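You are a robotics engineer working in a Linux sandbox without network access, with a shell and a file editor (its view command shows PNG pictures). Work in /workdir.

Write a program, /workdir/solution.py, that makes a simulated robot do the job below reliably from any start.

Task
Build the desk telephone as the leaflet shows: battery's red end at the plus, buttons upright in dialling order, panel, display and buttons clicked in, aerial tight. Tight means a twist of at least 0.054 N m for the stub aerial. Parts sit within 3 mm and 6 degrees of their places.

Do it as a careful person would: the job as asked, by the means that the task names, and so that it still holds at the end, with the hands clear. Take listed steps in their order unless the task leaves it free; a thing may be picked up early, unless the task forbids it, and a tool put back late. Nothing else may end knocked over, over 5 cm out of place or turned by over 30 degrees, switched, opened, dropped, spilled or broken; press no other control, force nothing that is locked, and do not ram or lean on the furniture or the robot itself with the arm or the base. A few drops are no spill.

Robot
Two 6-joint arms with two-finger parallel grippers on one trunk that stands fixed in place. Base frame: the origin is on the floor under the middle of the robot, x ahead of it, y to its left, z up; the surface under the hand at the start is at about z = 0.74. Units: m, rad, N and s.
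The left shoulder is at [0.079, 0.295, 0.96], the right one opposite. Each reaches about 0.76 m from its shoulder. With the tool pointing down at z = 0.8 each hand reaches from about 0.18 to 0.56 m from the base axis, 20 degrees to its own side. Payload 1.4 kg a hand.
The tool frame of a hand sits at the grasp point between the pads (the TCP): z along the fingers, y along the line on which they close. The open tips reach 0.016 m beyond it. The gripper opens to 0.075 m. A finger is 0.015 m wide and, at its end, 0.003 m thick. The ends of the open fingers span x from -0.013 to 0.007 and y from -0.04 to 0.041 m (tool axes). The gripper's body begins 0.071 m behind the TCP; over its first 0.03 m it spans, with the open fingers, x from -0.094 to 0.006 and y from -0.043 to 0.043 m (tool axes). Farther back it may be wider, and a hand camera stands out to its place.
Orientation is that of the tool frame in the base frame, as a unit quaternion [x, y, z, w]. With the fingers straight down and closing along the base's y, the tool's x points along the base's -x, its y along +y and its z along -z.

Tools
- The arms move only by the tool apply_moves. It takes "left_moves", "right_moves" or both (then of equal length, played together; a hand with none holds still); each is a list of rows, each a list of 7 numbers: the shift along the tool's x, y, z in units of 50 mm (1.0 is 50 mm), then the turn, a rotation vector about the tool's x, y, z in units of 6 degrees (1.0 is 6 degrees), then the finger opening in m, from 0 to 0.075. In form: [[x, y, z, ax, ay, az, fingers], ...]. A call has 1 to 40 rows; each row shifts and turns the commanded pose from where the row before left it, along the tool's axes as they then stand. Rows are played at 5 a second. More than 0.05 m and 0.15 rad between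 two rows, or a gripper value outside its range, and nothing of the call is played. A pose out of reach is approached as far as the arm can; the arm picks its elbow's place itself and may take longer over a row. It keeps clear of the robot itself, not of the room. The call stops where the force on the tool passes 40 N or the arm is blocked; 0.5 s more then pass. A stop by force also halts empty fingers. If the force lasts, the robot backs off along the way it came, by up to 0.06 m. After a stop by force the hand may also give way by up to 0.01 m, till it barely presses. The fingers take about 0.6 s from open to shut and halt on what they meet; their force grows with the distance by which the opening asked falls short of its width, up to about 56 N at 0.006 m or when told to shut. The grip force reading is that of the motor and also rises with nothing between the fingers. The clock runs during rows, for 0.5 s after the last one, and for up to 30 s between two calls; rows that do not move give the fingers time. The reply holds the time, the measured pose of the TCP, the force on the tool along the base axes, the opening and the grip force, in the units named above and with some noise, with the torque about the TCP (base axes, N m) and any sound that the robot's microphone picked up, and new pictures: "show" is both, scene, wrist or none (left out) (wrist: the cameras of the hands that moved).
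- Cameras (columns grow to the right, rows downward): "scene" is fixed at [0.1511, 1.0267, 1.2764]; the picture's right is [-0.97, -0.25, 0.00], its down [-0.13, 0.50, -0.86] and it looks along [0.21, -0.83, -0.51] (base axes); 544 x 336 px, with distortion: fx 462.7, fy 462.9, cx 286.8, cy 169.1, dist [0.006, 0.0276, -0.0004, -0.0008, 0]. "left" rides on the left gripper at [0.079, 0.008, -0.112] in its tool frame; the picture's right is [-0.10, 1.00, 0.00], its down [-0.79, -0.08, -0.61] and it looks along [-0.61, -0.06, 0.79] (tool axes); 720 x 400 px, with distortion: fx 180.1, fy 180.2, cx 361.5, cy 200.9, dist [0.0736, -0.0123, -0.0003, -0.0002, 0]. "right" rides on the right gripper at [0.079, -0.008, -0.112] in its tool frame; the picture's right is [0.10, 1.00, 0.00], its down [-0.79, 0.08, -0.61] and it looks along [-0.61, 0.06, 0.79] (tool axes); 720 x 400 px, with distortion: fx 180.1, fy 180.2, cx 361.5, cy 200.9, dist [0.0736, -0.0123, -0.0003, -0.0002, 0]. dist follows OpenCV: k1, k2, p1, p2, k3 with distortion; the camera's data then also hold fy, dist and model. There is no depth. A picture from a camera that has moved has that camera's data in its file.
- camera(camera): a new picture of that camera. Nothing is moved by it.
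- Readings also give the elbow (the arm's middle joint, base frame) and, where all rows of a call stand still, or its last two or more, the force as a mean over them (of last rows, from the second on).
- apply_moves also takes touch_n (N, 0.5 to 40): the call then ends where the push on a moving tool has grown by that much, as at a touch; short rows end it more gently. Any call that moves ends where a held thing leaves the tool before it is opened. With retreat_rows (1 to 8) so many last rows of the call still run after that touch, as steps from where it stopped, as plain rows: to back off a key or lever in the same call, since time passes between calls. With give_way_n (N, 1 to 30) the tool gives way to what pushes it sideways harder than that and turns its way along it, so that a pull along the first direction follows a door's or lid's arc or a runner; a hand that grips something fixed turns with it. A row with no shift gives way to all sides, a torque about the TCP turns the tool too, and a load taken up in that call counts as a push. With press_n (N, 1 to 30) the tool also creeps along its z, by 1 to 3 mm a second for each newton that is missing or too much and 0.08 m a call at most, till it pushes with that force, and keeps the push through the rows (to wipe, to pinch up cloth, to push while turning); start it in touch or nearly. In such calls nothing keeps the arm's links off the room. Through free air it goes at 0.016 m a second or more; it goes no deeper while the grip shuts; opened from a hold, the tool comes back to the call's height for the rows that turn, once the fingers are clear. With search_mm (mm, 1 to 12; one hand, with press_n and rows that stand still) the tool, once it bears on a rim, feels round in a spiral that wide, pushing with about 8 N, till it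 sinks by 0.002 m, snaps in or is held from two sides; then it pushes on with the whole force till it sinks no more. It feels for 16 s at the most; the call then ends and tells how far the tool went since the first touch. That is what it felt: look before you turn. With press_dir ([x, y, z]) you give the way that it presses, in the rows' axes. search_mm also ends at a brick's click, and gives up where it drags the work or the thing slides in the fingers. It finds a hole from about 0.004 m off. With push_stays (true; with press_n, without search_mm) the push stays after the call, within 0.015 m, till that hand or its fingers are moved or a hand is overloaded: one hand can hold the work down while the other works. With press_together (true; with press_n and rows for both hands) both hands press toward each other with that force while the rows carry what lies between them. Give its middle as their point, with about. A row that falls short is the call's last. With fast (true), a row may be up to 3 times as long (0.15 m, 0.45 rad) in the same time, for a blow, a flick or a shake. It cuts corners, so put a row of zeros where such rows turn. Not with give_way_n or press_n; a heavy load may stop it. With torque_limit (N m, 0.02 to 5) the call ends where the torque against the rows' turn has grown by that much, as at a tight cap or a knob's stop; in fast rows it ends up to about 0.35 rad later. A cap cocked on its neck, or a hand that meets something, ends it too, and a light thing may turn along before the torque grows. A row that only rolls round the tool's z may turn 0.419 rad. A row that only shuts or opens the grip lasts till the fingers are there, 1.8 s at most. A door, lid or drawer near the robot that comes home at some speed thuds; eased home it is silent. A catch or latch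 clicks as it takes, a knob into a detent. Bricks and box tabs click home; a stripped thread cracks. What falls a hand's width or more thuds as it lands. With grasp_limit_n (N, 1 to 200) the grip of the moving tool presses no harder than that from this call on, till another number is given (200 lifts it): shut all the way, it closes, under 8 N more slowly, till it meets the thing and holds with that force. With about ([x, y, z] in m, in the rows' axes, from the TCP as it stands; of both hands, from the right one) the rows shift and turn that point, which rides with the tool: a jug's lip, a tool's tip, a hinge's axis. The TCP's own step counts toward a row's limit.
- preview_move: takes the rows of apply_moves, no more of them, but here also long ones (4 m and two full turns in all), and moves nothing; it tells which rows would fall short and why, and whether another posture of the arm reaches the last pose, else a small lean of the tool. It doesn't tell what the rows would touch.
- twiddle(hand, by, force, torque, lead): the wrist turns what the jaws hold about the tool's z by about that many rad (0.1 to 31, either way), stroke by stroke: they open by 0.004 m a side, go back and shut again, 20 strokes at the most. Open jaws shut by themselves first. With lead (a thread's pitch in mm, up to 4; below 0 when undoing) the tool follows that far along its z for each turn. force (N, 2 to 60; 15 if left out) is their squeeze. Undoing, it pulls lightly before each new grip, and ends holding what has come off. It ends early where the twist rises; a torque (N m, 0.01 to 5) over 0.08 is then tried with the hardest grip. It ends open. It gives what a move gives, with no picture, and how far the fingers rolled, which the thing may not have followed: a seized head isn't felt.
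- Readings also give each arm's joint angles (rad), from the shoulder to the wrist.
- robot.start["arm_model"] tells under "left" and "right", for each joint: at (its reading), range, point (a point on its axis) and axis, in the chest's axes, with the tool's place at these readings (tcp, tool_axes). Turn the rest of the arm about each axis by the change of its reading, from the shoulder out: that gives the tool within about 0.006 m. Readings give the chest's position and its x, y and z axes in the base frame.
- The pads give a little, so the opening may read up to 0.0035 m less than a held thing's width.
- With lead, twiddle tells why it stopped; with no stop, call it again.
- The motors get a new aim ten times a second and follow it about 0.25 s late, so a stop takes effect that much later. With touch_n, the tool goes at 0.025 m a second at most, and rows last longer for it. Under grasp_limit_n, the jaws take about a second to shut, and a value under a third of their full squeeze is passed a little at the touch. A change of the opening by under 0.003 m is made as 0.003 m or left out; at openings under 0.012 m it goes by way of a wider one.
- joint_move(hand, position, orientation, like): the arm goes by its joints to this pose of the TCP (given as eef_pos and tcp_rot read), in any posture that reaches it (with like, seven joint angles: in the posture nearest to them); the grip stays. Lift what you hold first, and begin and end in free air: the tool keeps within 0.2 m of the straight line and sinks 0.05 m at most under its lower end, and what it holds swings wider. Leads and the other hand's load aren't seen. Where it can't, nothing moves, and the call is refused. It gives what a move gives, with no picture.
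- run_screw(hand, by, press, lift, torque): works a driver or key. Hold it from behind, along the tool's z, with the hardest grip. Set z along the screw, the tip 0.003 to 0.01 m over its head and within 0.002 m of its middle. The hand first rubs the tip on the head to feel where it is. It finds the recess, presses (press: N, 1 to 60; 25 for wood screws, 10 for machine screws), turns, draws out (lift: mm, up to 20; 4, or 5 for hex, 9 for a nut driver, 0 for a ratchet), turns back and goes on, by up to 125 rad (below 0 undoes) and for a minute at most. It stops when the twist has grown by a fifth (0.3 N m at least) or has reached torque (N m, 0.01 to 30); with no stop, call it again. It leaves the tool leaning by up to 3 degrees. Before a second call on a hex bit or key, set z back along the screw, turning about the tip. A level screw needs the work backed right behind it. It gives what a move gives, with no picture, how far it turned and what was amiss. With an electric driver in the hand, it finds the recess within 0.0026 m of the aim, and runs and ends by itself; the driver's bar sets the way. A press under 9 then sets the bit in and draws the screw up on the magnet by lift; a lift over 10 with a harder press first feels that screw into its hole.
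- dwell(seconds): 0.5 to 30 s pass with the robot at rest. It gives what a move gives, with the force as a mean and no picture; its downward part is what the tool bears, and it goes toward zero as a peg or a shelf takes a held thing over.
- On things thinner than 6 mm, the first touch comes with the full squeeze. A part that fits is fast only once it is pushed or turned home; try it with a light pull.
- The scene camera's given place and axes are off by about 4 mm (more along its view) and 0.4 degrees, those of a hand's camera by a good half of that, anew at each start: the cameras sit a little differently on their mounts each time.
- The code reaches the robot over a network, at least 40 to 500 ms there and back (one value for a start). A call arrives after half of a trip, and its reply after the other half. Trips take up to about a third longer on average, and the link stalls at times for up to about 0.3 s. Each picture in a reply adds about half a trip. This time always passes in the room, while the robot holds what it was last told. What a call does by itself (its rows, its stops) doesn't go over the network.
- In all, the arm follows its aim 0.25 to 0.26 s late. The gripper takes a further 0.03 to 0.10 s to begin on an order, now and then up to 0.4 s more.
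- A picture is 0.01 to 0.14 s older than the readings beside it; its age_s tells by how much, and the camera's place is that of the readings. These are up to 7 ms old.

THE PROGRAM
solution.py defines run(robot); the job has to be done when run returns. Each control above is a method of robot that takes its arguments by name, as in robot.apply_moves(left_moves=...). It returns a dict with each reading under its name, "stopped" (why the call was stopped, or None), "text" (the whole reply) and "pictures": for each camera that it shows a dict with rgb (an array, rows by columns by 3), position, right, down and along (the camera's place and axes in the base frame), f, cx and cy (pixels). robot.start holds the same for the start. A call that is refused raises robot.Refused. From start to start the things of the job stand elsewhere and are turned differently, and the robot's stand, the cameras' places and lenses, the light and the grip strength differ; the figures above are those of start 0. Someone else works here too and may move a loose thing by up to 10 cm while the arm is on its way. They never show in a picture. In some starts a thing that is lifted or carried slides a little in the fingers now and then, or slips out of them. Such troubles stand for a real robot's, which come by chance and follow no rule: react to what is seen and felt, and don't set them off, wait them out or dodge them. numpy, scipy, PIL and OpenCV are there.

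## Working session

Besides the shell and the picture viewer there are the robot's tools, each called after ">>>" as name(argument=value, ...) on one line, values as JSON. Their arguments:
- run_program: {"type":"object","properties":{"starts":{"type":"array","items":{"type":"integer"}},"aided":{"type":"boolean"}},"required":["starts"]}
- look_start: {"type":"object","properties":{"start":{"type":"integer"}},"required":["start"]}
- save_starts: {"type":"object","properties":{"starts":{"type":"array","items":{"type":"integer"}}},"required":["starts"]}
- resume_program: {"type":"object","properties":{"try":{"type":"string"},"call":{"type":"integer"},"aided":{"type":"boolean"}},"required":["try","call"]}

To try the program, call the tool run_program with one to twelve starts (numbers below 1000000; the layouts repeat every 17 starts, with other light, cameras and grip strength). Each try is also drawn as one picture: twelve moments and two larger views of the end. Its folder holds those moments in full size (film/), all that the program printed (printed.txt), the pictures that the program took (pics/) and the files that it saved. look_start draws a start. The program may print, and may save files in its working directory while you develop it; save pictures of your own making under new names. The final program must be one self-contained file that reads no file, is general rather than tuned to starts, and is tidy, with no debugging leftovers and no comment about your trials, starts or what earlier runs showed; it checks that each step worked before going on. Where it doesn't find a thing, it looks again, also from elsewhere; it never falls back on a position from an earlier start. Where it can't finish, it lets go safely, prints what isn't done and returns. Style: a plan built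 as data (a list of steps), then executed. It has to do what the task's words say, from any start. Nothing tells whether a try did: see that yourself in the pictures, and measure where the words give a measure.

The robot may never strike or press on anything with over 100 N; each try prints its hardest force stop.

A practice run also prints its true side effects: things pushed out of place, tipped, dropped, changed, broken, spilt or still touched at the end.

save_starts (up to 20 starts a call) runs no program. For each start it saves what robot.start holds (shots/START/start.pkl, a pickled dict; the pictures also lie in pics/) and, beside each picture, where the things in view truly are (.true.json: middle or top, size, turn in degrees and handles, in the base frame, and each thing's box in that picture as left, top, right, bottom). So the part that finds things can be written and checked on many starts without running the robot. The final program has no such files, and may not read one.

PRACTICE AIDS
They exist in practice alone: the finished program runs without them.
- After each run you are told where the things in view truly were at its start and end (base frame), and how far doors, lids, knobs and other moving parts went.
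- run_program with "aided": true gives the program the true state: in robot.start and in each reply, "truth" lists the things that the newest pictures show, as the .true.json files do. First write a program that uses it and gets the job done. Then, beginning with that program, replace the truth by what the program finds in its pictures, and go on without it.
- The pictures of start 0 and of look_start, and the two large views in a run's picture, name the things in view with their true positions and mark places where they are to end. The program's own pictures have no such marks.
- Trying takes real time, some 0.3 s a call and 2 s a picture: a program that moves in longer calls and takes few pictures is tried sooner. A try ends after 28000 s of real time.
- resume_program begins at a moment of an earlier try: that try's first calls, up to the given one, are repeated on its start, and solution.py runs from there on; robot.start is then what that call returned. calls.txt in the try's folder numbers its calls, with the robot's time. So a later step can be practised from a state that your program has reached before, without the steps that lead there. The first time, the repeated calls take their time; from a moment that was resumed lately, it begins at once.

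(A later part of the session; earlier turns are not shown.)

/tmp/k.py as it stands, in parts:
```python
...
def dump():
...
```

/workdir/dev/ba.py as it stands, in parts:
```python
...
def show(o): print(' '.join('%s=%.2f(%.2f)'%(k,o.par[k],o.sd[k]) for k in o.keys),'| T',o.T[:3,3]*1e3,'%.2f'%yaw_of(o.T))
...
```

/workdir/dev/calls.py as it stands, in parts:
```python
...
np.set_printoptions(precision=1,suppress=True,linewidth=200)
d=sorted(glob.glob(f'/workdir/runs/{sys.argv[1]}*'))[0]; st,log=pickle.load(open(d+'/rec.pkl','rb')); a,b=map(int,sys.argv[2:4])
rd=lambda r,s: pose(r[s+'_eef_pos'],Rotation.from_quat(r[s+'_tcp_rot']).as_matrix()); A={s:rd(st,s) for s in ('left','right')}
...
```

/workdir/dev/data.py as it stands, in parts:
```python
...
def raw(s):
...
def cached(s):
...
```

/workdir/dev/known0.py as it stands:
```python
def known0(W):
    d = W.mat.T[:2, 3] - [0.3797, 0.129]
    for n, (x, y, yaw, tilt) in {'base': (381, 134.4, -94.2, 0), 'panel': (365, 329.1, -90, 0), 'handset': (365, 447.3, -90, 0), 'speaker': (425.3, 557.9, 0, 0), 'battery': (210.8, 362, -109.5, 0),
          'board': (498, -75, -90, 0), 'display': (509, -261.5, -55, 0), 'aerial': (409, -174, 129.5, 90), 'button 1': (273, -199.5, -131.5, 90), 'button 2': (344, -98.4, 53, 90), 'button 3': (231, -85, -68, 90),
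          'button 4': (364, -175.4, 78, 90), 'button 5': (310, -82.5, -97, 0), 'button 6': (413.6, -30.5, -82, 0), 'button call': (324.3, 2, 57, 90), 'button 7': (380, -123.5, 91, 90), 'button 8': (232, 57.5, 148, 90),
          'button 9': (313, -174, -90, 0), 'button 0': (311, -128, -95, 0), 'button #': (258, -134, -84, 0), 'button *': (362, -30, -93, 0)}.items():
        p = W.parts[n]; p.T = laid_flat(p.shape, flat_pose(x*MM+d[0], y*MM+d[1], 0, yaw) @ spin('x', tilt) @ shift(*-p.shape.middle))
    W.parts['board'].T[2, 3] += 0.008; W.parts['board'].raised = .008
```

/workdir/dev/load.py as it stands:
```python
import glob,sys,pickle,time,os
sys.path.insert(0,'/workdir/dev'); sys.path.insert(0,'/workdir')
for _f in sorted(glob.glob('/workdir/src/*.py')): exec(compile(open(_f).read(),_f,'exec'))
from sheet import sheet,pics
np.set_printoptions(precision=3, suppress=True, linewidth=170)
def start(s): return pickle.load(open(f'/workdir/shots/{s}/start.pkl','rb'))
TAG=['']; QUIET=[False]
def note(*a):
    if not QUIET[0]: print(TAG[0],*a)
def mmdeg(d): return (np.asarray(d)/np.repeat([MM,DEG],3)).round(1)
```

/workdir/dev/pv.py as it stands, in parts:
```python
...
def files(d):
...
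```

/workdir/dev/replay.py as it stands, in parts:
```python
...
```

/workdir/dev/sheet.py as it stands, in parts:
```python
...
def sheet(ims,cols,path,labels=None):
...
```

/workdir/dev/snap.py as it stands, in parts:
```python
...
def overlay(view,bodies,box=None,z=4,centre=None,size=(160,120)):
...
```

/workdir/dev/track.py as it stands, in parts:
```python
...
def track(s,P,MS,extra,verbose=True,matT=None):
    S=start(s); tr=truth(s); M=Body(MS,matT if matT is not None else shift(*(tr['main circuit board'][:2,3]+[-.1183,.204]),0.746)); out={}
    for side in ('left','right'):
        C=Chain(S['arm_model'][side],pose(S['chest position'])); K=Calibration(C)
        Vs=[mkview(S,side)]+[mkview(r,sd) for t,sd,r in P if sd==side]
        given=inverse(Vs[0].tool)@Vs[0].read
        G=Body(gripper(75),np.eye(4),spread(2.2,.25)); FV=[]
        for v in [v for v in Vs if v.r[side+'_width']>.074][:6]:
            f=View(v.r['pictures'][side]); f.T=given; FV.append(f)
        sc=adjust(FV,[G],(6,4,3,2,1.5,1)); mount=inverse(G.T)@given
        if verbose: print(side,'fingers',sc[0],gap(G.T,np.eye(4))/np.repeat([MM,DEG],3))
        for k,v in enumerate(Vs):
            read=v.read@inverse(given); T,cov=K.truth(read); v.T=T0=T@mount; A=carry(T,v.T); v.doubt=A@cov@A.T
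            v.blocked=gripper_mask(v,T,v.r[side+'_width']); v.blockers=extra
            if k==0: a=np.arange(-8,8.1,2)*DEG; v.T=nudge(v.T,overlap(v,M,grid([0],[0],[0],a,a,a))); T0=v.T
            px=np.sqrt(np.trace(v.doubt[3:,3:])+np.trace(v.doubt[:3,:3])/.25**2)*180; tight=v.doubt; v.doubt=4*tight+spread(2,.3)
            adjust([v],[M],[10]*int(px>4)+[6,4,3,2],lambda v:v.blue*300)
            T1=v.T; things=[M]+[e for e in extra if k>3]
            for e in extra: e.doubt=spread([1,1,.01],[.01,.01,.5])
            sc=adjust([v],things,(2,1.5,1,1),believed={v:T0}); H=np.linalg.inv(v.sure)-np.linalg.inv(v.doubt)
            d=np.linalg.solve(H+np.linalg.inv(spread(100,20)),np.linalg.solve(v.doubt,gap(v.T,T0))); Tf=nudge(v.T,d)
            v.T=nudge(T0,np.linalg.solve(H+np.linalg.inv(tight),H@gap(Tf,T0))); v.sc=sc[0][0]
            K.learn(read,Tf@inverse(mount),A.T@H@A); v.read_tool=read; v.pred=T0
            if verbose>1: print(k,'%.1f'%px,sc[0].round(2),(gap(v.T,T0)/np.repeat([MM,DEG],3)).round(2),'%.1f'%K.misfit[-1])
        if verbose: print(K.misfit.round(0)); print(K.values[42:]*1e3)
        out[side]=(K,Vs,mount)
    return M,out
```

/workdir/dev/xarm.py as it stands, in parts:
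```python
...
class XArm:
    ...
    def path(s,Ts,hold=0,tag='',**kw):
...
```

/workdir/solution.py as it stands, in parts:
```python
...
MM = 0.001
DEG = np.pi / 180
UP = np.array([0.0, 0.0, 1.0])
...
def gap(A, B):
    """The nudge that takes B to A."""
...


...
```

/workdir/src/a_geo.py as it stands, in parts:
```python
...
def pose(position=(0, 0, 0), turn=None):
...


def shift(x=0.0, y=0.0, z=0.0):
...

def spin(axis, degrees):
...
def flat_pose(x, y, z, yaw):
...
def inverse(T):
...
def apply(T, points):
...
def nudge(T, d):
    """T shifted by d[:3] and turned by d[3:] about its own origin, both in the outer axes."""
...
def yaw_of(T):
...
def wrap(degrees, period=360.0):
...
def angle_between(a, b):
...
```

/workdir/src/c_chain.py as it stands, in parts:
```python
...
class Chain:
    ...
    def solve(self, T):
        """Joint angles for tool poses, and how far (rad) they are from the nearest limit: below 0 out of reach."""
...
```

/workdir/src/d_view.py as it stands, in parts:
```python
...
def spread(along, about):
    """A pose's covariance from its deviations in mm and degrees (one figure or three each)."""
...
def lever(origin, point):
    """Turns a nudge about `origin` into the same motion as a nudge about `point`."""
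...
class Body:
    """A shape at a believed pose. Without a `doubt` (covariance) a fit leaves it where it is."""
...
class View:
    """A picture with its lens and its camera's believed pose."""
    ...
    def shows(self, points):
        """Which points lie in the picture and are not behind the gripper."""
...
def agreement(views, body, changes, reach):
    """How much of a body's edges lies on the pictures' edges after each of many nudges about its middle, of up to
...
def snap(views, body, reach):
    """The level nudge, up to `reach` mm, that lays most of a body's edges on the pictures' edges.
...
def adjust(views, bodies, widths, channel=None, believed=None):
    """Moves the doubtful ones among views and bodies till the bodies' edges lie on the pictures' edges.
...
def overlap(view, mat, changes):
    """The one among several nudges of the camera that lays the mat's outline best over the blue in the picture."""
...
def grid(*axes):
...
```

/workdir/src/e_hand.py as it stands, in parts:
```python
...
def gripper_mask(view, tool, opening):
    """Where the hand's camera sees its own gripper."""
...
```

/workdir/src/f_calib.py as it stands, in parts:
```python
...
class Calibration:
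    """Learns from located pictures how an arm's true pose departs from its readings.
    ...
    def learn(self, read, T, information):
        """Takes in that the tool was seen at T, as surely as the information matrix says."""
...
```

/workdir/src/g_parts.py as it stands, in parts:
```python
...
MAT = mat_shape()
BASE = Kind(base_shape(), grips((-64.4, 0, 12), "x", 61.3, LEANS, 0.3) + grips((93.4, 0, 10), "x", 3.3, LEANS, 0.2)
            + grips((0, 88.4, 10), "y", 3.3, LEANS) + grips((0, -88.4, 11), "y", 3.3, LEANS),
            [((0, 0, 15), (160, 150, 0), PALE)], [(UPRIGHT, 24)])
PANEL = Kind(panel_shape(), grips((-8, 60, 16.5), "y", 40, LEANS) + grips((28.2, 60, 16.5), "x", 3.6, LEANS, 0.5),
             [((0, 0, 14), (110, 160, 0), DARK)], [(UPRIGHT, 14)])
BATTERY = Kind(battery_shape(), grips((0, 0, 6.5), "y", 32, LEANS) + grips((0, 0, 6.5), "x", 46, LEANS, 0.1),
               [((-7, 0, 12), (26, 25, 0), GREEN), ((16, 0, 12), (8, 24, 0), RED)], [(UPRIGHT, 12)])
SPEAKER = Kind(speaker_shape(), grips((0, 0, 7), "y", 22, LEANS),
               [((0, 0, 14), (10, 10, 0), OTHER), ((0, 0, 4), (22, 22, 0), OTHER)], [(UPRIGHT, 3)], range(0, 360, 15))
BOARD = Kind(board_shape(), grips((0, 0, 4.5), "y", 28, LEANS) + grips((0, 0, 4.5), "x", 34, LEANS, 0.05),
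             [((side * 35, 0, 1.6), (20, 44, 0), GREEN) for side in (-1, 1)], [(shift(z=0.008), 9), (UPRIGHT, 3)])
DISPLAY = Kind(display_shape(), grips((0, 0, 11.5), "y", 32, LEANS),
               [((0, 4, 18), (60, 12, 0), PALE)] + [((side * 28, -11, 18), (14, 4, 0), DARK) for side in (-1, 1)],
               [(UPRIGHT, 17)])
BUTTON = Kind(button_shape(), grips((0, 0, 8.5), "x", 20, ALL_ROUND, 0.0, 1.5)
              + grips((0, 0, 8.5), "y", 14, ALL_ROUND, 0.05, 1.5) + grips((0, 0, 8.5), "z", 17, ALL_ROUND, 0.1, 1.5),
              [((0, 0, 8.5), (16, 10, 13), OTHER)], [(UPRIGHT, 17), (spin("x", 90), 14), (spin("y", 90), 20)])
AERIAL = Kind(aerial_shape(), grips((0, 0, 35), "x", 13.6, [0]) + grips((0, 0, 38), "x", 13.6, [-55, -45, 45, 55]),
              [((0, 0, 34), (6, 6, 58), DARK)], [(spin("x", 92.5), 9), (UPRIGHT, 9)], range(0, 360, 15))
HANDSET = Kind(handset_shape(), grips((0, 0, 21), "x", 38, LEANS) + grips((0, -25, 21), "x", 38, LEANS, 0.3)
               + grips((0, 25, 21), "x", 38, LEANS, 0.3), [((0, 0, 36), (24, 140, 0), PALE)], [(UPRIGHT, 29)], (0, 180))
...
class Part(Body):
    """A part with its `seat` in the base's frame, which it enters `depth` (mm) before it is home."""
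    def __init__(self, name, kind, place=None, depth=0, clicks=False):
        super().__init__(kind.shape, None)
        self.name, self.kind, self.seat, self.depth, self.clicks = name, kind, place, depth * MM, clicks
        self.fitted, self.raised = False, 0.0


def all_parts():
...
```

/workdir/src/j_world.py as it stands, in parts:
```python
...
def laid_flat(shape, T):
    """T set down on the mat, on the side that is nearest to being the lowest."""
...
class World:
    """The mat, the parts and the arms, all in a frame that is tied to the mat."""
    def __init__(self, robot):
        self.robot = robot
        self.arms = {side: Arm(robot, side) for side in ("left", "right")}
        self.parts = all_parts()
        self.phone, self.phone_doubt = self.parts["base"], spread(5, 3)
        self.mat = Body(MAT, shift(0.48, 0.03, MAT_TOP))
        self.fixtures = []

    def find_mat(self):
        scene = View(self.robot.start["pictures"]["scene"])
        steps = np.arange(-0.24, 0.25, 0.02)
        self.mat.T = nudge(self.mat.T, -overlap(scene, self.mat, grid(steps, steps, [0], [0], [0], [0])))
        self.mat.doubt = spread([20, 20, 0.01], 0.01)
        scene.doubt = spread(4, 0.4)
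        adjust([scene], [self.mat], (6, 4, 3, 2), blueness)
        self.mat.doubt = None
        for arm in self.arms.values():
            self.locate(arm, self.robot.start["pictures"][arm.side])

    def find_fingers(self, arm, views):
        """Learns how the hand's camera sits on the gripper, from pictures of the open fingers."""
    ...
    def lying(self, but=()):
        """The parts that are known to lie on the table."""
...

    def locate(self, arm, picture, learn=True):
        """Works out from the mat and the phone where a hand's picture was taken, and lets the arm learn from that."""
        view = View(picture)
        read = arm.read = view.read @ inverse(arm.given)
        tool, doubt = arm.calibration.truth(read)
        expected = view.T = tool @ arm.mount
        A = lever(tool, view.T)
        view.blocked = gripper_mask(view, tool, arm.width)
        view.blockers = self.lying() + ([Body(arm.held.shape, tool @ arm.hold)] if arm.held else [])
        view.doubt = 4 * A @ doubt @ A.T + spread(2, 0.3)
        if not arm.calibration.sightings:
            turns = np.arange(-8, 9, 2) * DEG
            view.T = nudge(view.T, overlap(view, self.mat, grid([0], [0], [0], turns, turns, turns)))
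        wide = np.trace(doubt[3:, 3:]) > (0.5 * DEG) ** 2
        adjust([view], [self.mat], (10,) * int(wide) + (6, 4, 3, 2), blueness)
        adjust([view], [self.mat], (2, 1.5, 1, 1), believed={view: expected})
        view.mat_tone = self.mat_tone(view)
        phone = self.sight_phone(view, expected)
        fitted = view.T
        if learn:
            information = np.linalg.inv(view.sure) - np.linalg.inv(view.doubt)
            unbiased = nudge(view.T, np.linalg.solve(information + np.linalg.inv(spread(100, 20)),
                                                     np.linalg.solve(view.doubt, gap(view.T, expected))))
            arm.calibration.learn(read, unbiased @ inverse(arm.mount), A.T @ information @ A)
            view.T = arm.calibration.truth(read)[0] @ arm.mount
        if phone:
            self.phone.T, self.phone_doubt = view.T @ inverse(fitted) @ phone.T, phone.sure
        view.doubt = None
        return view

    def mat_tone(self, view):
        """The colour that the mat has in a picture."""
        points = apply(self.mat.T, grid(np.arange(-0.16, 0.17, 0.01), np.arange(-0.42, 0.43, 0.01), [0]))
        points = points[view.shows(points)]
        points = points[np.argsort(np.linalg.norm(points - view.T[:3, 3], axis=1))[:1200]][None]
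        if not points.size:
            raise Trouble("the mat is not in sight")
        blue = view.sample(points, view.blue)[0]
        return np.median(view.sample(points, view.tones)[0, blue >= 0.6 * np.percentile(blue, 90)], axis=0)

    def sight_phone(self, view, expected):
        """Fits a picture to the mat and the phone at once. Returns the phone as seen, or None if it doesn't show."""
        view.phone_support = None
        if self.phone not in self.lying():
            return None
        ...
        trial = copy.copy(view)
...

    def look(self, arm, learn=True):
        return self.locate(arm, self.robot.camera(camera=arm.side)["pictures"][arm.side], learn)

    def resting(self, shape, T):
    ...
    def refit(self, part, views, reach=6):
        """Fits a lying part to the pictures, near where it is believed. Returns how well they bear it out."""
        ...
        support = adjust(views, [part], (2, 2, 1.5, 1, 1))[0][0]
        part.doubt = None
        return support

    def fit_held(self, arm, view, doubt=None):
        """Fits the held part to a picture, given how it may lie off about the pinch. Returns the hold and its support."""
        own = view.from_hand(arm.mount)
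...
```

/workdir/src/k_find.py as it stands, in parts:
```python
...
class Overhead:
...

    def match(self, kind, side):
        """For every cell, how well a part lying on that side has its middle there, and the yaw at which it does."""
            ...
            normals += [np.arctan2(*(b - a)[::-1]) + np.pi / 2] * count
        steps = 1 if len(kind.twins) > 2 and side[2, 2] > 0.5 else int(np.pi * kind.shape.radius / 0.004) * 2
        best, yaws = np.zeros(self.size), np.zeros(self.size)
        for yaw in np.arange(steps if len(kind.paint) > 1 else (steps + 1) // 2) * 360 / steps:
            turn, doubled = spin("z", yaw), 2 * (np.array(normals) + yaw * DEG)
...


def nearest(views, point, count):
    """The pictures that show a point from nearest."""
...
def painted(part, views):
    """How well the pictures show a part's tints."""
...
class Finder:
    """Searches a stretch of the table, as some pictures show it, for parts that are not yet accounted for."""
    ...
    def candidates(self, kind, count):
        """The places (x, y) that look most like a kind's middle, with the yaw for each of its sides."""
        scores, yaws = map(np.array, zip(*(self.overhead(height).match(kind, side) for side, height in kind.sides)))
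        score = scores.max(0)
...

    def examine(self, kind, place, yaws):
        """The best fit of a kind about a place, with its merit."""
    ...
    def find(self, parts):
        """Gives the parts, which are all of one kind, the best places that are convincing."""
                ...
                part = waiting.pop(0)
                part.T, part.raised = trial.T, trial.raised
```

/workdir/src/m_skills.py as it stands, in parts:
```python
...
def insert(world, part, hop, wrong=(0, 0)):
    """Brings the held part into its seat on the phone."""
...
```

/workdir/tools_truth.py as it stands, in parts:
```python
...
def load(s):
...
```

```bash
cd /workdir; cat > /tmp/t1.py <<'E'
import sys; sys.path.insert(0,'/workdir/dev')
from data import *
from snap import overlay
QUIET[0]=True
print(raw(22)[2]['blue work mat'], raw(22)[2]['board']['centre'])
W,vs,truth=cached(25)
sheet([cv2.resize(overlay(vs[k],[W.mat],z=2),None,fx=.6,fy=.6,interpolation=cv2.INTER_AREA) for k in (7,8,11,12,13,9)],2,'/tmp/a.png')
E
python /tmp/t1.py
```

```text
{'name': 'blue work mat', 'centre': [0.426, 0.066, 0.747], 'size': [0.858, 0.349, 0.014], 'yaw': -90.0, 'tilt': 0, 'foot_top_z': [0.74, 0.754]} [0.545, -0.139, 0.759]
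```

View /tmp/a.png

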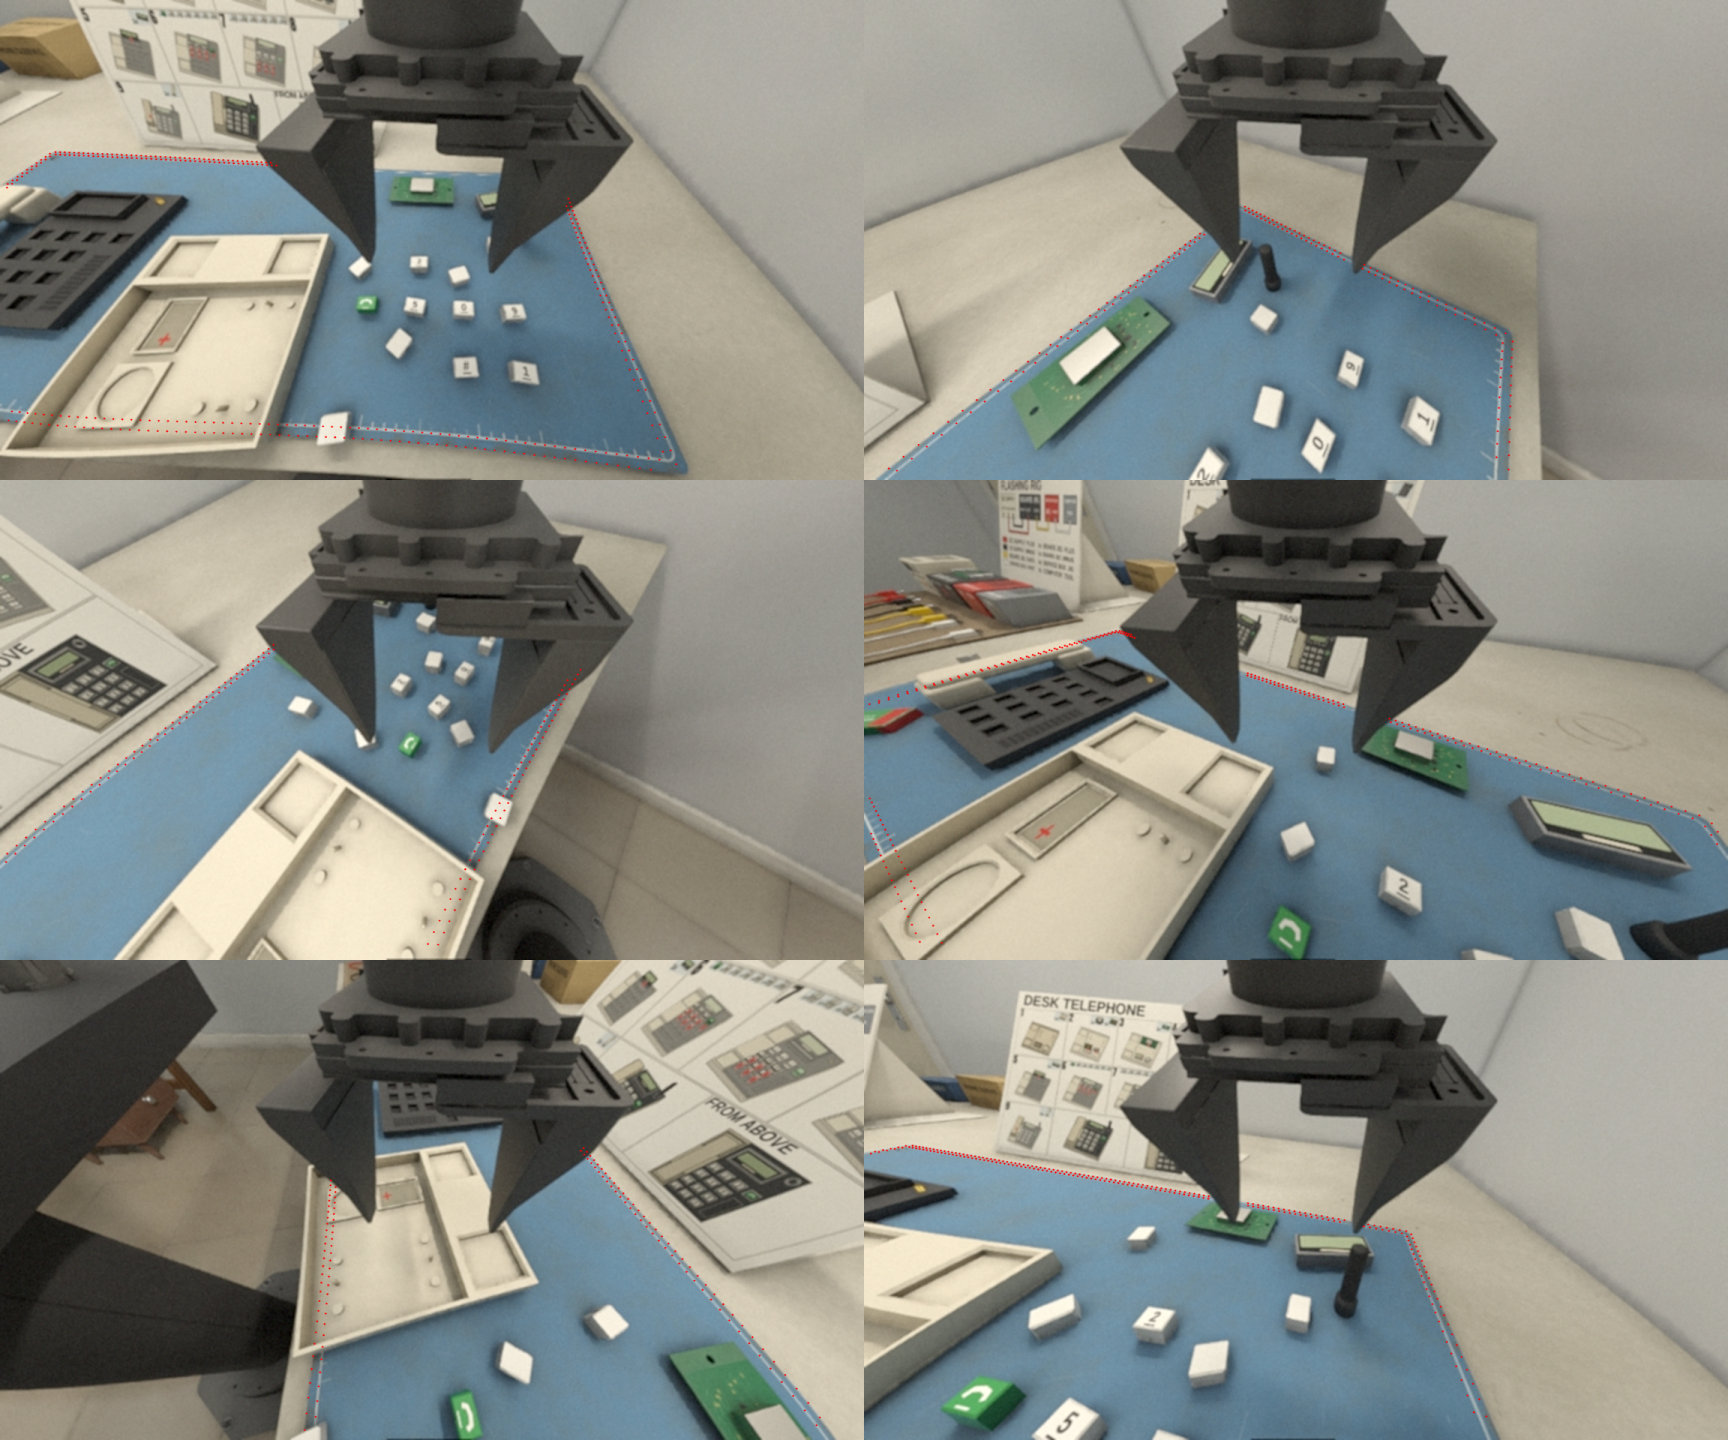

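```bash
cd /workdir; python - <<'E'
import re
p='src/j_world.py'; s=open(p).read()
s=s.replace('''        self.phone, self.phone_doubt = self.parts["base"], spread(5, 3)
''','''        self.phone = self.parts["base"]
''')
a=s.index('    def locate(self'); b=s.index('    def mat_tone(self')
s=s[:a]+'''    def locate(self, arm, picture, learn=True):
        """Works out from the mat and the parts where a hand's picture was taken, and lets the arm learn from that."""
        view = View(picture)
        view.arm, view.picture = arm, picture
        read = view.read @ inverse(arm.given)
        tool, doubt = arm.calibration.truth(read)
        expected = view.T = tool @ arm.mount
        A = lever(tool, view.T)
        view.blocked = gripper_mask(view, tool, arm.width)
        view.blockers = self.lying() + ([Body(arm.held.shape, tool @ arm.hold)] if arm.held else [])
        view.doubt = 4 * A @ doubt @ A.T + spread(2, 0.3)
        if not arm.calibration.sightings:
            turns = np.arange(-8, 9, 2) * DEG
            view.T = nudge(view.T, overlap(view, self.mat, grid([0], [0], [0], turns, turns, turns)))
        wide = np.trace(doubt[3:, 3:]) > (0.5 * DEG) ** 2
        adjust([view], [self.mat], (10,) * int(wide) + (6, 4, 3, 2), blueness)
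        adjust([view], [self.mat], (2, 1.5, 1, 1), believed={view: expected})
        view.mat_tone = self.mat_tone(view)
        phone = self.sight_parts(view, expected)
        fitted = view.T
        if learn:
            information = np.linalg.inv(view.sure) - np.linalg.inv(view.doubt)
            unbiased = nudge(view.T, np.linalg.solve(information + np.linalg.inv(spread(100, 20)),
                                                     np.linalg.solve(view.doubt, gap(view.T, expected))))
            arm.calibration.learn(read, unbiased @ inverse(arm.mount), A.T @ information @ A)
            view.T = arm.calibration.truth(read)[0] @ arm.mount
        if phone:
            self.phone.T, self.phone.leeway = view.T @ inverse(fitted) @ phone.T, phone.sure
        view.doubt = None
        return view

    def locate_anew(self, views):
        """Locates earlier pictures once more, from the beginning and with the parts that are now known."""
        for arm in self.arms.values():
            arm.calibration = Calibration(arm.chain)
        return [self.locate(view.arm, view.picture) for view in views]

'''+s[b:]
a=s.index('    def sight_phone(self'); b=s.index('    def look(self')
s=s[:a]+'''    def sight_parts(self, view, expected):
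        """Fits a picture to the mat and the parts nearby at once, and notes in `view.support` how well it bears out
        those that it shows. Returns the phone as seen, or None if that doesn't show."""
        marks = {part: Body(part.shape, part.T, part.leeway) for part in self.lying()
                 if np.linalg.norm(part.middle - view.T[:3, 3]) < 0.27 + part.shape.radius}
        trial, phone = copy.copy(view), marks.get(self.phone)
        trial.blockers = [marks.get(body, body) for body in view.blockers]
        if phone:
            planar = np.diag([1.0, 1, 0, 0, 0, 1])
            phone.T = laid_flat(phone.shape, phone.T)
            phone.doubt = planar @ phone.doubt @ planar + spread(0.3, [0.15, 0.15, 0.1])
        believed = {trial: expected, **{body: body.T for body in marks.values()}}
        shifts = grid(np.arange(-3, 4), np.arange(-8, 9), [0], [0], [0], [0]) * MM
        scores = -(shifts @ np.linalg.inv(view.sure + spread(1.5, 5)) * shifts).sum(1)
        scores += sum(agreement([trial], body, shifts, 8)[0] for body in marks.values() if body is not phone)
        trial.T = nudge(trial.T, -shifts[scores.argmax()])
        if phone:
            change, gain, amount = snap([trial], phone, 7)
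            A = lever(view.T, phone.T)
            likely = change @ np.linalg.solve(phone.doubt + A @ view.sure @ A.T, change) < 12
            if amount > 60 and gain > 0.03 and (likely or gain * amount > 25):
                phone.T = nudge(phone.T, change)
                phone.doubt = phone.doubt + spread([5, 5, 0], [0, 0, 3]) * (not likely)
        supports, amounts = adjust([trial], [*marks.values(), self.mat], (2, 2, 1.5, 1, 1), believed=believed)
        view.support = {part: support for part, support, amount in zip(marks, supports, amounts)
                        if amount > (60 if part is self.phone else 16)}
        note('      seen mat %.2f' % supports[-1], (shifts[scores.argmax()][:2] / MM), 'cam', mmdeg(gap(trial.T, expected)), ' '.join('%s:%d' % (p.name.split()[-1][:4], 100 * v) for p, v in view.support.items()), phone and mmdeg(gap(phone.T, believed[phone]))[[0, 1, 5]])  #D
        view.T, view.sure = trial.T, trial.sure
        return phone if view.support.get(self.phone, 0) > 0.35 else None

'''+s[b:]
s=s.replace('''        return self.locate(arm, self.robot.camera(camera=arm.side)["pictures"][arm.side], learn)
''','''        view = self.locate(arm, self.robot.camera(camera=arm.side)["pictures"][arm.side], learn)
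        arm.read = view.read @ inverse(arm.given)
        return view
''')
s=s.replace('''        part.doubt = None
        return support

    def fit_held''','''        part.doubt = None
        part.trust(1)
        return support

    def fit_held''')
s=s.replace('''        for arm in self.arms.values():
            self.locate(arm, self.robot.start["pictures"][arm.side])
''','''        return [self.locate(arm, self.robot.start["pictures"][arm.side]) for arm in self.arms.values()]
''')
open(p,'w').write(s)

p='src/g_parts.py'; s=open(p).read()
s=s.replace('''        self.fitted, self.raised = False, 0.0
''','''        self.fitted, self.raised, self.leeway = False, 0.0, None

    def trust(self, within):
        """Lets the part count as a landmark that lies `within` so many mm of where it is believed."""
        A = lever(pose(self.middle), self.T)
        self.leeway = A @ spread(within, within * MM / max(self.shape.radius, 0.03) / DEG) @ A.T
''')
open(p,'w').write(s)

p='src/k_find.py'; s=open(p).read()
s=s.replace("def match(self, kind, side):","def match(self, kind, side, height):").replace(".match(kind, side) for",".match(kind, side, height) for")
s=s.replace('''        steps = 1 if len(kind.twins)''','''        if kind in (BASE, PANEL):
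            level = abs(kind.shape.points[:, 2] - height * MM) < MM
            outline = apply(centred, kind.shape.points[level])
            normals = np.arctan2(*kind.shape.tangents[level, 1::-1].T) + np.pi / 2
        steps = 1 if len(kind.twins)''')
s=s.replace("np.arange(steps if len(kind.paint) > 1 else (steps + 1) // 2) * 360","np.arange((steps + 1) // 2 if kind in (BUTTON, AERIAL, HANDSET, BOARD) else steps) * 360")
s=s.replace("part.T, part.raised = trial.T, trial.raised","part.T, part.raised, part.leeway = trial.T, trial.raised, trial.leeway")
open(p,'w').write(s)
E
cat > dev/data.py <<'E'
"recorded surveys: raw(s) -> start, [(side, picture)], truth"
from load import *
from pv import files
NAMES={'telephone base':'base','phone cell pack':'battery','round loudspeaker':'speaker','main circuit board':'board','cordless handset':'handset','keypad panel':'panel','display unit':'display','call button':'button call','star button':'button *','hash button':'button #'}
NAMES.update({f'number {w} button':f'button {k}' for k,w in enumerate('zero one two three four five six seven eight nine'.split())})
def raw(s):
    d=sorted(glob.glob(f'/workdir/runs/01[78]_start{s}'))[-1]; st,log=pickle.load(open(d+'/rec.pkl','rb')); F=files(d); out=[]; truth={}
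    for t in st['truth']: truth[t['name']]=t
    for k,(n,kw,r) in enumerate(log,1):
        for t in r.get('truth') or []: truth.setdefault(t['name'],t)
        if n=='camera':
            p=dict(r['pictures'][kw['camera']]); p['rgb']=cv2.imread(F[k])[...,::-1].copy(); out.append((kw['camera'],p))
    return st,out,{NAMES.get(k,'aerial' if 'aerial' in k else k):v for k,v in truth.items()}
KINDS=(BASE,PANEL,HANDSET,BOARD,DISPLAY,BATTERY,SPEAKER,AERIAL,BUTTON)
def detect(W,vs,kinds=KINDS):
    F=Finder(W,vs)
    for p in W.parts.values(): p.T=None
    for kind in kinds: F.find([p for p in W.parts.values() if p.kind is kind])
def located(s):
    st,ps,truth=raw(s); q=QUIET[0]; QUIET[0]=True
    class R: start=st
    W=World(R); v0=W.find_mat(); vs=[]
    for k,(side,p) in enumerate(ps[:14]):
        vs.append(W.locate(W.arms[side],p))
        if k in(6,13): W.find_fingers(W.arms[side],vs[-7:])
    detect(W,vs)
    for p in W.lying(): p.trust(5)
    vs=W.locate_anew(v0+vs)[2:]; QUIET[0]=q
    detect(W,vs)
    vs+=[W.locate(W.arms[side],p) for side,p in ps[14:]]
    d=np.r_[W.mat.T[:2,3]-(np.array(truth['board']['centre'][:2])+[-.1185,.2048]),0]
    for t in truth.values(): t['centre']=np.array(t['centre'])+d
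    return W,vs,truth
def cached(s,fresh=False):
    f=f'/tmp/loc{s}.pkl'
    if fresh or not os.path.exists(f):
        W,vs,truth=located(s)
        for v in vs:
            for k in ('smooth','blue','tones','support','picture'): v.__dict__.pop(k,0)
            v.blockers=[]
        for a in W.arms.values(): a.robot=None; a.reply=None
        pickle.dump((W.mat.T,W.arms,vs,truth,{n:(p.T,p.raised,p.leeway) for n,p in W.parts.items()}),open(f,'wb'))
    T,arms,vs,truth,P=pickle.load(open(f,'rb'))
    W=World.__new__(World); W.arms=arms; W.parts=all_parts(); W.phone=W.parts['base']; W.mat=Body(MAT,T); W.fixtures=[]
    for n,p in W.parts.items(): p.T,p.raised,p.leeway=P[n]
    for v in vs: v.blockers=W.lying()
    return W,vs,truth
def tpose(shape,t): return flat_pose(*t['centre'],t['yaw'])@spin('x',90*(t['tilt']>45))@shift(*-shape.middle)
E
cat > dev/t_find.py <<'E'
import sys; sys.path.insert(0,'/workdir/dev')
from data import *
np.set_printoptions(precision=1)
if __name__=='__main__':
  for s in map(int,sys.argv[2:]):
    QUIET[0]=sys.argv[1]=='q'; t0=time.time(); W,vs,truth=cached(s,True); bad=[]; errs=[]
    for n,t in truth.items():
        if n not in W.parts: continue
        c=[p for p in W.parts.values() if p.kind is W.parts[n].kind and p.T is not None]
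        if not c: bad.append(n+' none'); continue
        p=min(c,key=lambda p:np.linalg.norm(p.middle-t['centre'])); e=(p.middle-t['centre'])/MM; tilt=angle_between(p.T[:3,2],UP); tilt=min(tilt,180-tilt)
        per={BUTTON:180,HANDSET:180,BOARD:180,SPEAKER:1e-3,AERIAL:1e-3}.get(p.kind,360); ey=wrap(yaw_of(p.T)-t['yaw'],per); errs.append([*e,ey])
        if np.linalg.norm(e)>2.5 or abs(ey)>5 or abs(tilt-min(t['tilt'],180-t['tilt']))>6: bad.append(f"{n} {e} yaw {ey:.0f} tilt {tilt:.0f}/{t['tilt']}")
    print(s,'%.0fs'%(time.time()-t0),'missing',[n for n,p in W.parts.items() if p.T is None],'rms',np.sqrt(np.median(np.array(errs)**2,0)),bad,flush=True)
E
sed -i 's/        if os.path.exists(f.\/tmp\/det{s}.pkl.):/        if 1:/; s/for n,(T,r) in pickle.load(open(f.\/tmp\/det{s}.pkl.,.rb.)).items():/for n,T in [(n,p.T) for n,p in W.parts.items()]:/' dev/t_over.py
rm /tmp/loc*.pkl; export OMP_NUM_THREADS=1 OPENBLAS_NUM_THREADS=1; (python dev/t_find.py v 25 > /tmp/f1.txt 2>&1 &  python dev/t_find.py v 22 > /tmp/f2.txt 2>&1; wait); cat /tmp/f1.txt /tmp/f2.txt | cut -c1-250
```

```text
 base 0.34/0.26 0.11/0.16 0.10/0.13 0.09/0.10
 panel 0.70/0.53 0.19/0.26 0.17/0.22 0.16/0.17
 handset 0.52/0.53 0.31/0.20 0.29/0.23 0.27/0.13
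 board 0.09/0.15
 display 0.27/0.30 0.23/0.29 0.19/0.29 0.18/0.19
 battery 0.69/0.62 0.08/0.19
 speaker 0.74/0.69 0.36/0.20 0.29/0.28 0.27/0.29
 aerial 0.42/0.23 0.31/0.32 0.30/0.26 0.30/0.33
 button 1 0.48/0.29 0.45/0.34 0.37/0.32 0.36/0.30 0.36/0.26 0.34/0.28 0.34/0.30 0.34/0.27 0.34/0.22 0.33/0.32 0.33/0.27 0.33/0.24 0.32/0.24 0.32/0.18 0.32/0.30 0.31/0.21 0.31/0.39 0.30/0.25 0.30/0.40 0.30/0.30 0.30/0.23 0.30/0.45
       seen mat 0.20 [0. 0.] cam [ 3.2 -1.9 -0.1  1.  -0.   0.2]  None
       seen mat 0.07 [-3. -5.] cam [-1.1  3.7 -1.3 -0.   0.2 -0.4] pane:23 None
       seen mat 0.27 [0. 0.] cam [-0.6 -4.5 -5.7  1.5  0.2  0.2]  None
       seen mat 0.36 [0. 0.] cam [-2.4 -3.7  4.3  1.1 -1.1  0.8]  None
       seen mat 0.18 [0. 0.] cam [ 0.5  3.  -2.7  1.2 -0.3 -0.2]  None
       seen mat 0.65 [0. 0.] cam [-4.8 -3.5 -6.5  1.5 -1.  -0.5]  None
       seen mat 0.32 [0. 0.] cam [-2.9 -2.5 -1.3  0.5 -0.7  0.5]  None
       seen mat 0.44 [0. 0.] cam [-3.7  2.2 -2.7  0.3 -2.  -1.4]  None
       seen mat 0.78 [0. 0.] cam [-3.1  0.6  1.2 -0.2 -1.4 -0.6]  None
25 29s missing ['base', 'board', 'display', 'aerial', 'button call', 'button 4', 'button 5', 'button 6', 'button 7', 'button 8', 'button 9', 'button *', 'button 0', 'button #'] rms [232.2 270.2   2.2  19.8] ['base none', 'speaker [-2.2 -2.8  4.3] yaw
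 base 0.44/0.25 0.33/0.29 0.14/0.15 0.14/0.10
 panel 0.68/0.58 0.23/0.24 0.17/0.28 0.16/0.20
 handset 0.49/0.22 0.47/0.64 0.47/0.30 0.39/0.29
 board 0.55/0.73
 display 0.72/0.75 0.20/0.25 0.18/0.36 0.18/0.32
 battery 0.77/0.66 0.07/0.20
 speaker 0.63/0.67 0.42/0.36 0.32/0.32 0.30/0.19
 aerial 0.66/0.79 0.46/0.18 0.42/0.25 0.31/0.32
 button 1 0.85/0.77 0.82/0.57 0.79/0.75 0.75/0.73 0.75/0.75 0.75/0.61 0.74/0.70 0.73/0.68 0.73/0.73 0.73/0.82 0.65/0.62 0.65/0.70 0.65/0.38 0.41/0.36 0.39/0.37 0.39/0.36 0.37/0.33 0.36/0.37 0.33/0.37 0.32/0.31 0.32/0.31 0.30/0.35
       seen mat 0.77 [1. 1.] cam [-0.8 -1.4 -0.2  0.1 -0.1  0.3] boar:79 2:77 call:79 4:74 6:65 8:86 9:79 *:69 0:83 #:47 None
       seen mat 0.34 [0. 0.] cam [ 1.4 -0.6  0.  -0.2 -0.  -0.1] pane:70 2:74 3:71 call:80 4:73 7:70 8:78 9:75 0:82 None
       seen mat 0.55 [1. 1.] cam [-0.5 -0.3  0.1 -0.4  0.  -0.1] 9:70 *:83 0:90 #:58 None
       seen mat 0.81 [0. 0.] cam [-0.1 -0.4  0.1  0.2 -0.1  0.2] boar:79 2:65 call:79 4:72 5:89 6:69 7:63 8:91 9:80 *:70 0:83 #:48 None
       seen mat 0.43 [0. 0.] cam [ 0.9 -0.1  0.7 -0.1  0.1 -0.2] boar:84 disp:57 1:79 2:67 3:68 call:75 4:78 5:76 7:87 8:69 9:78 *:66 0:74 None
       seen mat 0.58 [0. 1.] cam [-1.2 -0.7  0.5 -0.2 -0.  -0.1] boar:80 2:91 call:85 4:96 6:65 7:68 8:84 9:71 *:65 0:66 #:58 None
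       seen mat 0.81 [0. 0.] cam [-0.  -0.2  0.7  0.1  0.1  0.2] boar:76 disp:66 aeri:92 1:72 2:81 3:83 call:92 4:87 5:78 6:76 7:85 8:83 None
       seen mat 0.38 [1. 2.] cam [ 0.9 -0.5  0.2 -0.1 -0.1  0. ] boar:78 disp:65 aeri:34 1:53 2:52 3:88 call:75 4:73 5:70 6:98 7:86 8:66 9:74 0:76 None
       seen mat 0.74 [0. 1.] cam [-1.1 -0.6  0.2 -0.1  0.1 -0.1] boar:81 disp:76 1:74 2:76 3:61 call:71 4:83 5:72 6:72 7:71 8:79 None
22 33s missing ['base'] rms [0.4 0.2 0.3 0.3] ['base none', 'button 8 [-2.   0.3  0.4] yaw 0 tilt 72/90']
```

```bash
cd /workdir; cat > /tmp/t1.py <<'E'
import sys; sys.path.insert(0,'/workdir/dev')
from data import *
np.set_printoptions(precision=1)
s=int(sys.argv[1]); st,ps,truth=raw(s)
class R: start=st
W=World(R); v0=W.find_mat(); vs=[]
for k,(side,p) in enumerate(ps[:14]):
    vs.append(W.locate(W.arms[side],p))
    if k in(6,13): W.find_fingers(W.arms[side],vs[-7:])
d=np.r_[W.mat.T[:2,3]-(np.array(truth['board']['centre'][:2])+[-.1185,.2048]),0]; t=truth['base']; t['centre']=t['centre']+d; print(d,t)
F=Finder(W,vs)
for c in F.candidates(BASE,2):
    m,tr=F.examine(BASE,c[0],c[1]); print((c[0]-t['centre'][:2])/MM,c[1],c[2],m,(tr.middle-t['centre'])/MM,yaw_of(tr.T),angle_between(tr.T[:3,2],UP))
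b=Part('',BASE); b.T=tpose(b.shape,t); print(W.refit(b,nearest(vs,b.middle,4),5),painted(b,nearest(vs,b.middle,4)),(b.middle-t['centre'])/MM)
detect(W,vs)
for p in W.lying(): p.trust(5)
W.locate_anew(v0+vs)
E
python /tmp/t1.py 25 | cut -c1-200
```

```text
       seen mat 0.42 [0. 0.] cam [ -6.4 -11.   -5.7   0.3  -3.5   1.6]  None
       seen mat 0.28 [0. 0.] cam [ 54.6 -54.6   7.8   2.4   6.2   5.4]  None
       seen mat 0.45 [0. 0.] cam [ 2.8 -3.7 -3.1  0.3  0.2  0.1]  None
       seen mat 0.84 [0. 0.] cam [-1.  -0.5 -1.2 -0.2  0.4  0. ]  None
       seen mat 0.41 [0. 0.] cam [-3.1 -0.5 -1.4 -0.2  0.2  0. ]  None
       seen mat 0.88 [0. 0.] cam [-0.1 -0.4  1.4  0.1  0.1  0.2]  None
       seen mat 0.79 [0. 0.] cam [-1.2  0.3 -1.1  0.  -0.1 -0.3]  None
       seen mat 0.43 [0. 0.] cam [-0.4 -1.1  1.9 -0.1 -0.   0.2]  None
       seen mat 0.78 [0. 0.] cam [-0.6  0.  -0.9 -0.   0.   0. ]  None
       seen mat 0.09 [0. 0.] cam [ 0.1 12.8 -0.2 -0.5 -0.9 -0.9]  None
       seen mat 0.20 [0. 0.] cam [-8.5  8.7 -4.  -2.  -1.1 -0.9]  None
       seen mat 0.09 [0. 0.] cam [-1.4 -4.7  1.6 -0.3 -0.2  0.4]  None
       seen mat 0.34 [0. 0.] cam [-10.3   2.5   3.5  -0.5  -0.6  -0.1]  None
       seen mat 0.29 [0. 0.] cam [-0.9  3.9 -1.6 -1.  -0.6 -0.8]  None
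       seen mat 0.13 [0. 0.] cam [-1.1 -0.7 -4.2  0.3 -0.1  0.1]  None
       seen mat 0.11 [0. 0.] cam [ 4.3 -1.4 -1.5  0.3 -0.2  0.2]  None
[ 0. -0.  0.] {'name': 'telephone base', 'centre': array([ 0.4, -0. ,  0.8]), 'size': [0.19, 0.18, 0.024], 'yaw': -176.0, 'tilt': 0, 'foot_top_z': [0.746, 0.77]}
[-1.1  4. ] [183.5] 0.21435576677322388 0.2988642243039613 [-0.1  1.7  0.7] -175.83756304621951 0.32206479707515745
[  0.9 -22. ] [269.1] 0.16250117123126984 0.10145743820766072 [  0.5 -21.5  -0.2] 178.9155789896456 0.3243502521897648
0.3838120281851675 0.7849205231666565 [-0.2  0.2  0.1]
 base 0.21/0.30 0.16/0.10 0.11/0.12 0.10/0.07
 panel 0.70/0.51 0.19/0.25 0.17/0.22 0.17/0.18
 handset 0.54/0.48 0.30/0.18 0.27/0.14 0.25/0.25
 board 0.13/0.16
 display 0.27/0.29 0.23/0.33 0.21/0.18 0.21/0.01
 battery 0.67/0.59 0.07/0.14
 speaker 0.74/0.74 0.32/0.22 0.28/0.20 0.27/0.18
 aerial 0.31/0.33 0.29/0.31 0.28/0.24 0.28/0.27
 button 1 0.44/0.35 0.43/0.27 0.42/0.32 0.39/0.26 0.35/0.33 0.35/0.32 0.33/0.27 0.33/0.43 0.32/0.29 0.32/0.28 0.32/0.27 0.31/0.36 0.31/0.25 0.31/0.27 0.31/0.37 0.31/0.21 0.30/0.28 0.30/0.31 0.30/0.22 
       seen mat 0.43 [0. 0.] cam [ -5.3 -10.   -5.5   0.2  -3.5   1.7]  None
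       seen mat 0.28 [0. 0.] cam [ 50.6 -54.9  18.    2.2   6.5   5.3]  None
       seen mat 0.46 [ 0. -1.] cam [ 3.6 -4.9 -2.8  0.4  0.3  0.2] batt:81 pane:64 hand:79 None
       seen mat 0.85 [0. 0.] cam [-1.9  0.1 -1.  -0.2  0.4  0. ] batt:66 pane:66 hand:79 None
       seen mat 0.41 [0. 0.] cam [-3.3 -0.8 -1.1 -0.2  0.3  0. ] pane:64 hand:73 None
       seen mat 0.88 [ 0. -2.] cam [0.2 0.8 1.4 0.1 0.2 0.2] batt:82 pane:63 hand:73 None
       seen mat 0.77 [0. 1.] cam [-1.7 -0.1 -1.2  0.  -0.1 -0.3] pane:62 3:47 None
       seen mat 0.43 [ 0. -1.] cam [-0.6 -1.3  1.8 -0.1 -0.1  0.2] pane:56 hand:84 3:59 None
       seen mat 0.78 [0. 0.] cam [-0.9  0.1 -1.   0.  -0.   0. ] pane:66 3:42 None
       seen mat 0.10 [0. 0.] cam [-6.4 26.  -0.5 -1.3 -2.1 -0.9]  None
       seen mat 0.21 [0. 0.] cam [-8.   2.2  2.8 -0.8 -1.6 -0.8]  None
       seen mat 0.38 [0. 0.] cam [ 0.  13.7  6.1 -1.5 -2.8 -3.4]  None
       seen mat 0.51 [0. 0.] cam [-6.4 -6.2  3.2  2.  -1.5 -0.4]  None
       seen mat 0.31 [0. 0.] cam [-6.5  1.5 -0.1 -0.3 -1.  -0.8]  None
       seen mat 0.09 [ 2. -2.] cam [-0.   2.1 -1.6 -0.2 -0.1 -0.1] 3:33 None
       seen mat 0.05 [-3. -1.] cam [ 4.4  2.5  0.3 -0.1 -0.2 -0.1]  None
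```

```bash
cd /workdir; cat > /tmp/t2.py <<'E'
import sys; sys.path.insert(0,'/workdir/dev')
from data import *
from snap import overlay
np.set_printoptions(precision=1)
ims=[]
for s in range(17,34):
    st,ps,truth=raw(s)
    class R: start=st
    TAG[0]=s; W=World(R); v0=W.find_mat(); print(s,'mat err',(W.mat.T[:2,3]-(np.array(truth['board']['centre'][:2])+[-.1185,.2048]))/MM)
    if s in (25,22,26): ims+=[cv2.resize(overlay(v,[W.mat],z=2),None,fx=.6,fy=.6,interpolation=cv2.INTER_AREA) for v in v0]
sheet(ims,2,'/tmp/a.png')
E
python /tmp/t2.py | paste - - - | sed 's/  */ /g' | cut -c1-200
```

```text
17 seen mat 0.59 [0. 0.] cam [13.7 -5.6 1.1 3.4 1.8 1. ] None	17 seen mat 0.56 [0. 0.] cam [15.9 -3.8 -1.2 -3. 0.3 0.9] None	17 mat err [10.1 -3.8]
18 seen mat 0.46 [0. 0.] cam [-5.3 -0.8 -6.9 -0.5 -3.4 -0.3] None	18 seen mat 0.43 [0. 0.] cam [22.2 -3.5 12.1 4.6 3.7 -4.6] None	18 mat err [0.8 1.4]
19 seen mat 0.56 [0. 0.] cam [-0.7 -7.3 -4.7 2.3 -0.6 0.4] None	19 seen mat 0.48 [0. 0.] cam [-10.8 -10.4 -5.6 -1.2 -3.3 1.9] None	19 mat err [-1.9 -4.9]
20 seen mat 0.38 [0. 0.] cam [-16.4 -4.2 -6.9 -2.3 -4. -0.5] None	20 seen mat 0.59 [0. 0.] cam [-13.2 5.5 -8.5 1.7 -2.8 -1.2] None	20 mat err [-3.1 4.1]
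21 seen mat 0.53 [0. 0.] cam [-8.2 -2.3 -6.2 -2.4 -3. -1.9] None	21 seen mat 0.52 [0. 0.] cam [-0.3 -0.7 -0.6 0.3 -1.4 0.2] None	21 mat err [3.1 0.9]
22 seen mat 0.43 [0. 0.] cam [ 6.7 -2.1 -1.7 -0.1 0.7 -0.6] None	22 seen mat 0.48 [0. 0.] cam [ 7.6 -11.9 5.2 0.2 2. -1. ] None	22 mat err [ 6. -8.6]
23 seen mat 0.52 [0. 0.] cam [ 8.1 -1.8 -1.6 0.5 0.3 0.7] None	23 seen mat 0.56 [0. 0.] cam [ 1.3 -2.3 -1.7 -0.2 -2. 2.2] None	23 mat err [ 5.5 -2.1]
24 seen mat 0.48 [0. 0.] cam [ 0.2 11.1 -4.2 1.5 -0.5 -3.7] None	24 seen mat 0.47 [0. 0.] cam [ 1.7 2.1 -2.7 1.7 -1.4 0.9] None	24 mat err [0.4 3.9]
25 seen mat 0.42 [0. 0.] cam [ -6.4 -11. -5.7 0.3 -3.5 1.6] None	25 seen mat 0.28 [0. 0.] cam [ 54.6 -54.6 7.8 2.4 6.2 5.4] None	25 mat err [ 1.2 -4.3]
26 seen mat 0.38 [0. 0.] cam [ 0.2 10.3 1.6 2.2 -0.3 -1.7] None	26 seen mat 0.49 [0. 0.] cam [ 7.2 0.9 -4.8 -1.6 2. 2.8] None	26 mat err [0.9 8.4]
27 seen mat 0.44 [0. 0.] cam [11.4 -2.7 -5. 0.3 0.2 -3. ] None	27 seen mat 0.48 [0. 0.] cam [-1.2 -0.7 -8.7 -0.6 -3.4 -2. ] None	27 mat err [ 3.2 -5.9]
28 seen mat 0.40 [0. 0.] cam [ 2.9 -1.8 -1.5 -0.4 -1.4 0.5] None	28 seen mat 0.50 [0. 0.] cam [ 4. 6.3 -1.9 -1.9 -1.2 -0.1] None	28 mat err [ 6.4 -0. ]
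29 seen mat 0.48 [0. 0.] cam [ 9.1 8.2 5. 1.5 2.3 -0.5] None	29 seen mat 0.38 [0. 0.] cam [13.2 -2.3 14.5 0.3 3.4 -1.6] None	29 mat err [3.3 3.9]
30 seen mat 0.51 [0. 0.] cam [-9.5 5.4 1.2 -3. -2. -1.4] None	30 seen mat 0.56 [0. 0.] cam [-5.1 4.9 1. 0.2 -0.6 -0.7] None	30 mat err [-1.4 4.1]
31 seen mat 0.38 [0. 0.] cam [ 7.4 3.3 -1.7 4. 2.5 -0.9] None	31 seen mat 0.52 [0. 0.] cam [ 5.7 -6. 1.2 -0.1 2.1 0. ] None	31 mat err [-0.6 -3.4]
32 seen mat 0.54 [0. 0.] cam [-41.8 -1.4 1.4 0.4 0.2 2.7] None	32 seen mat 0.45 [0. 0.] cam [-41.2 1.5 -3.9 1.3 -1.5 0.6] None	32 mat err [-40.8 0.2]
33 seen mat 0.56 [0. 0.] cam [-9.1 -2.8 -3.5 1.6 -2.5 2.7] None	33 seen mat 0.63 [0. 0.] cam [ 2.1 -0.9 -1.3 -2.2 3. 3.5] None	33 mat err [-5.9 5.4]
```

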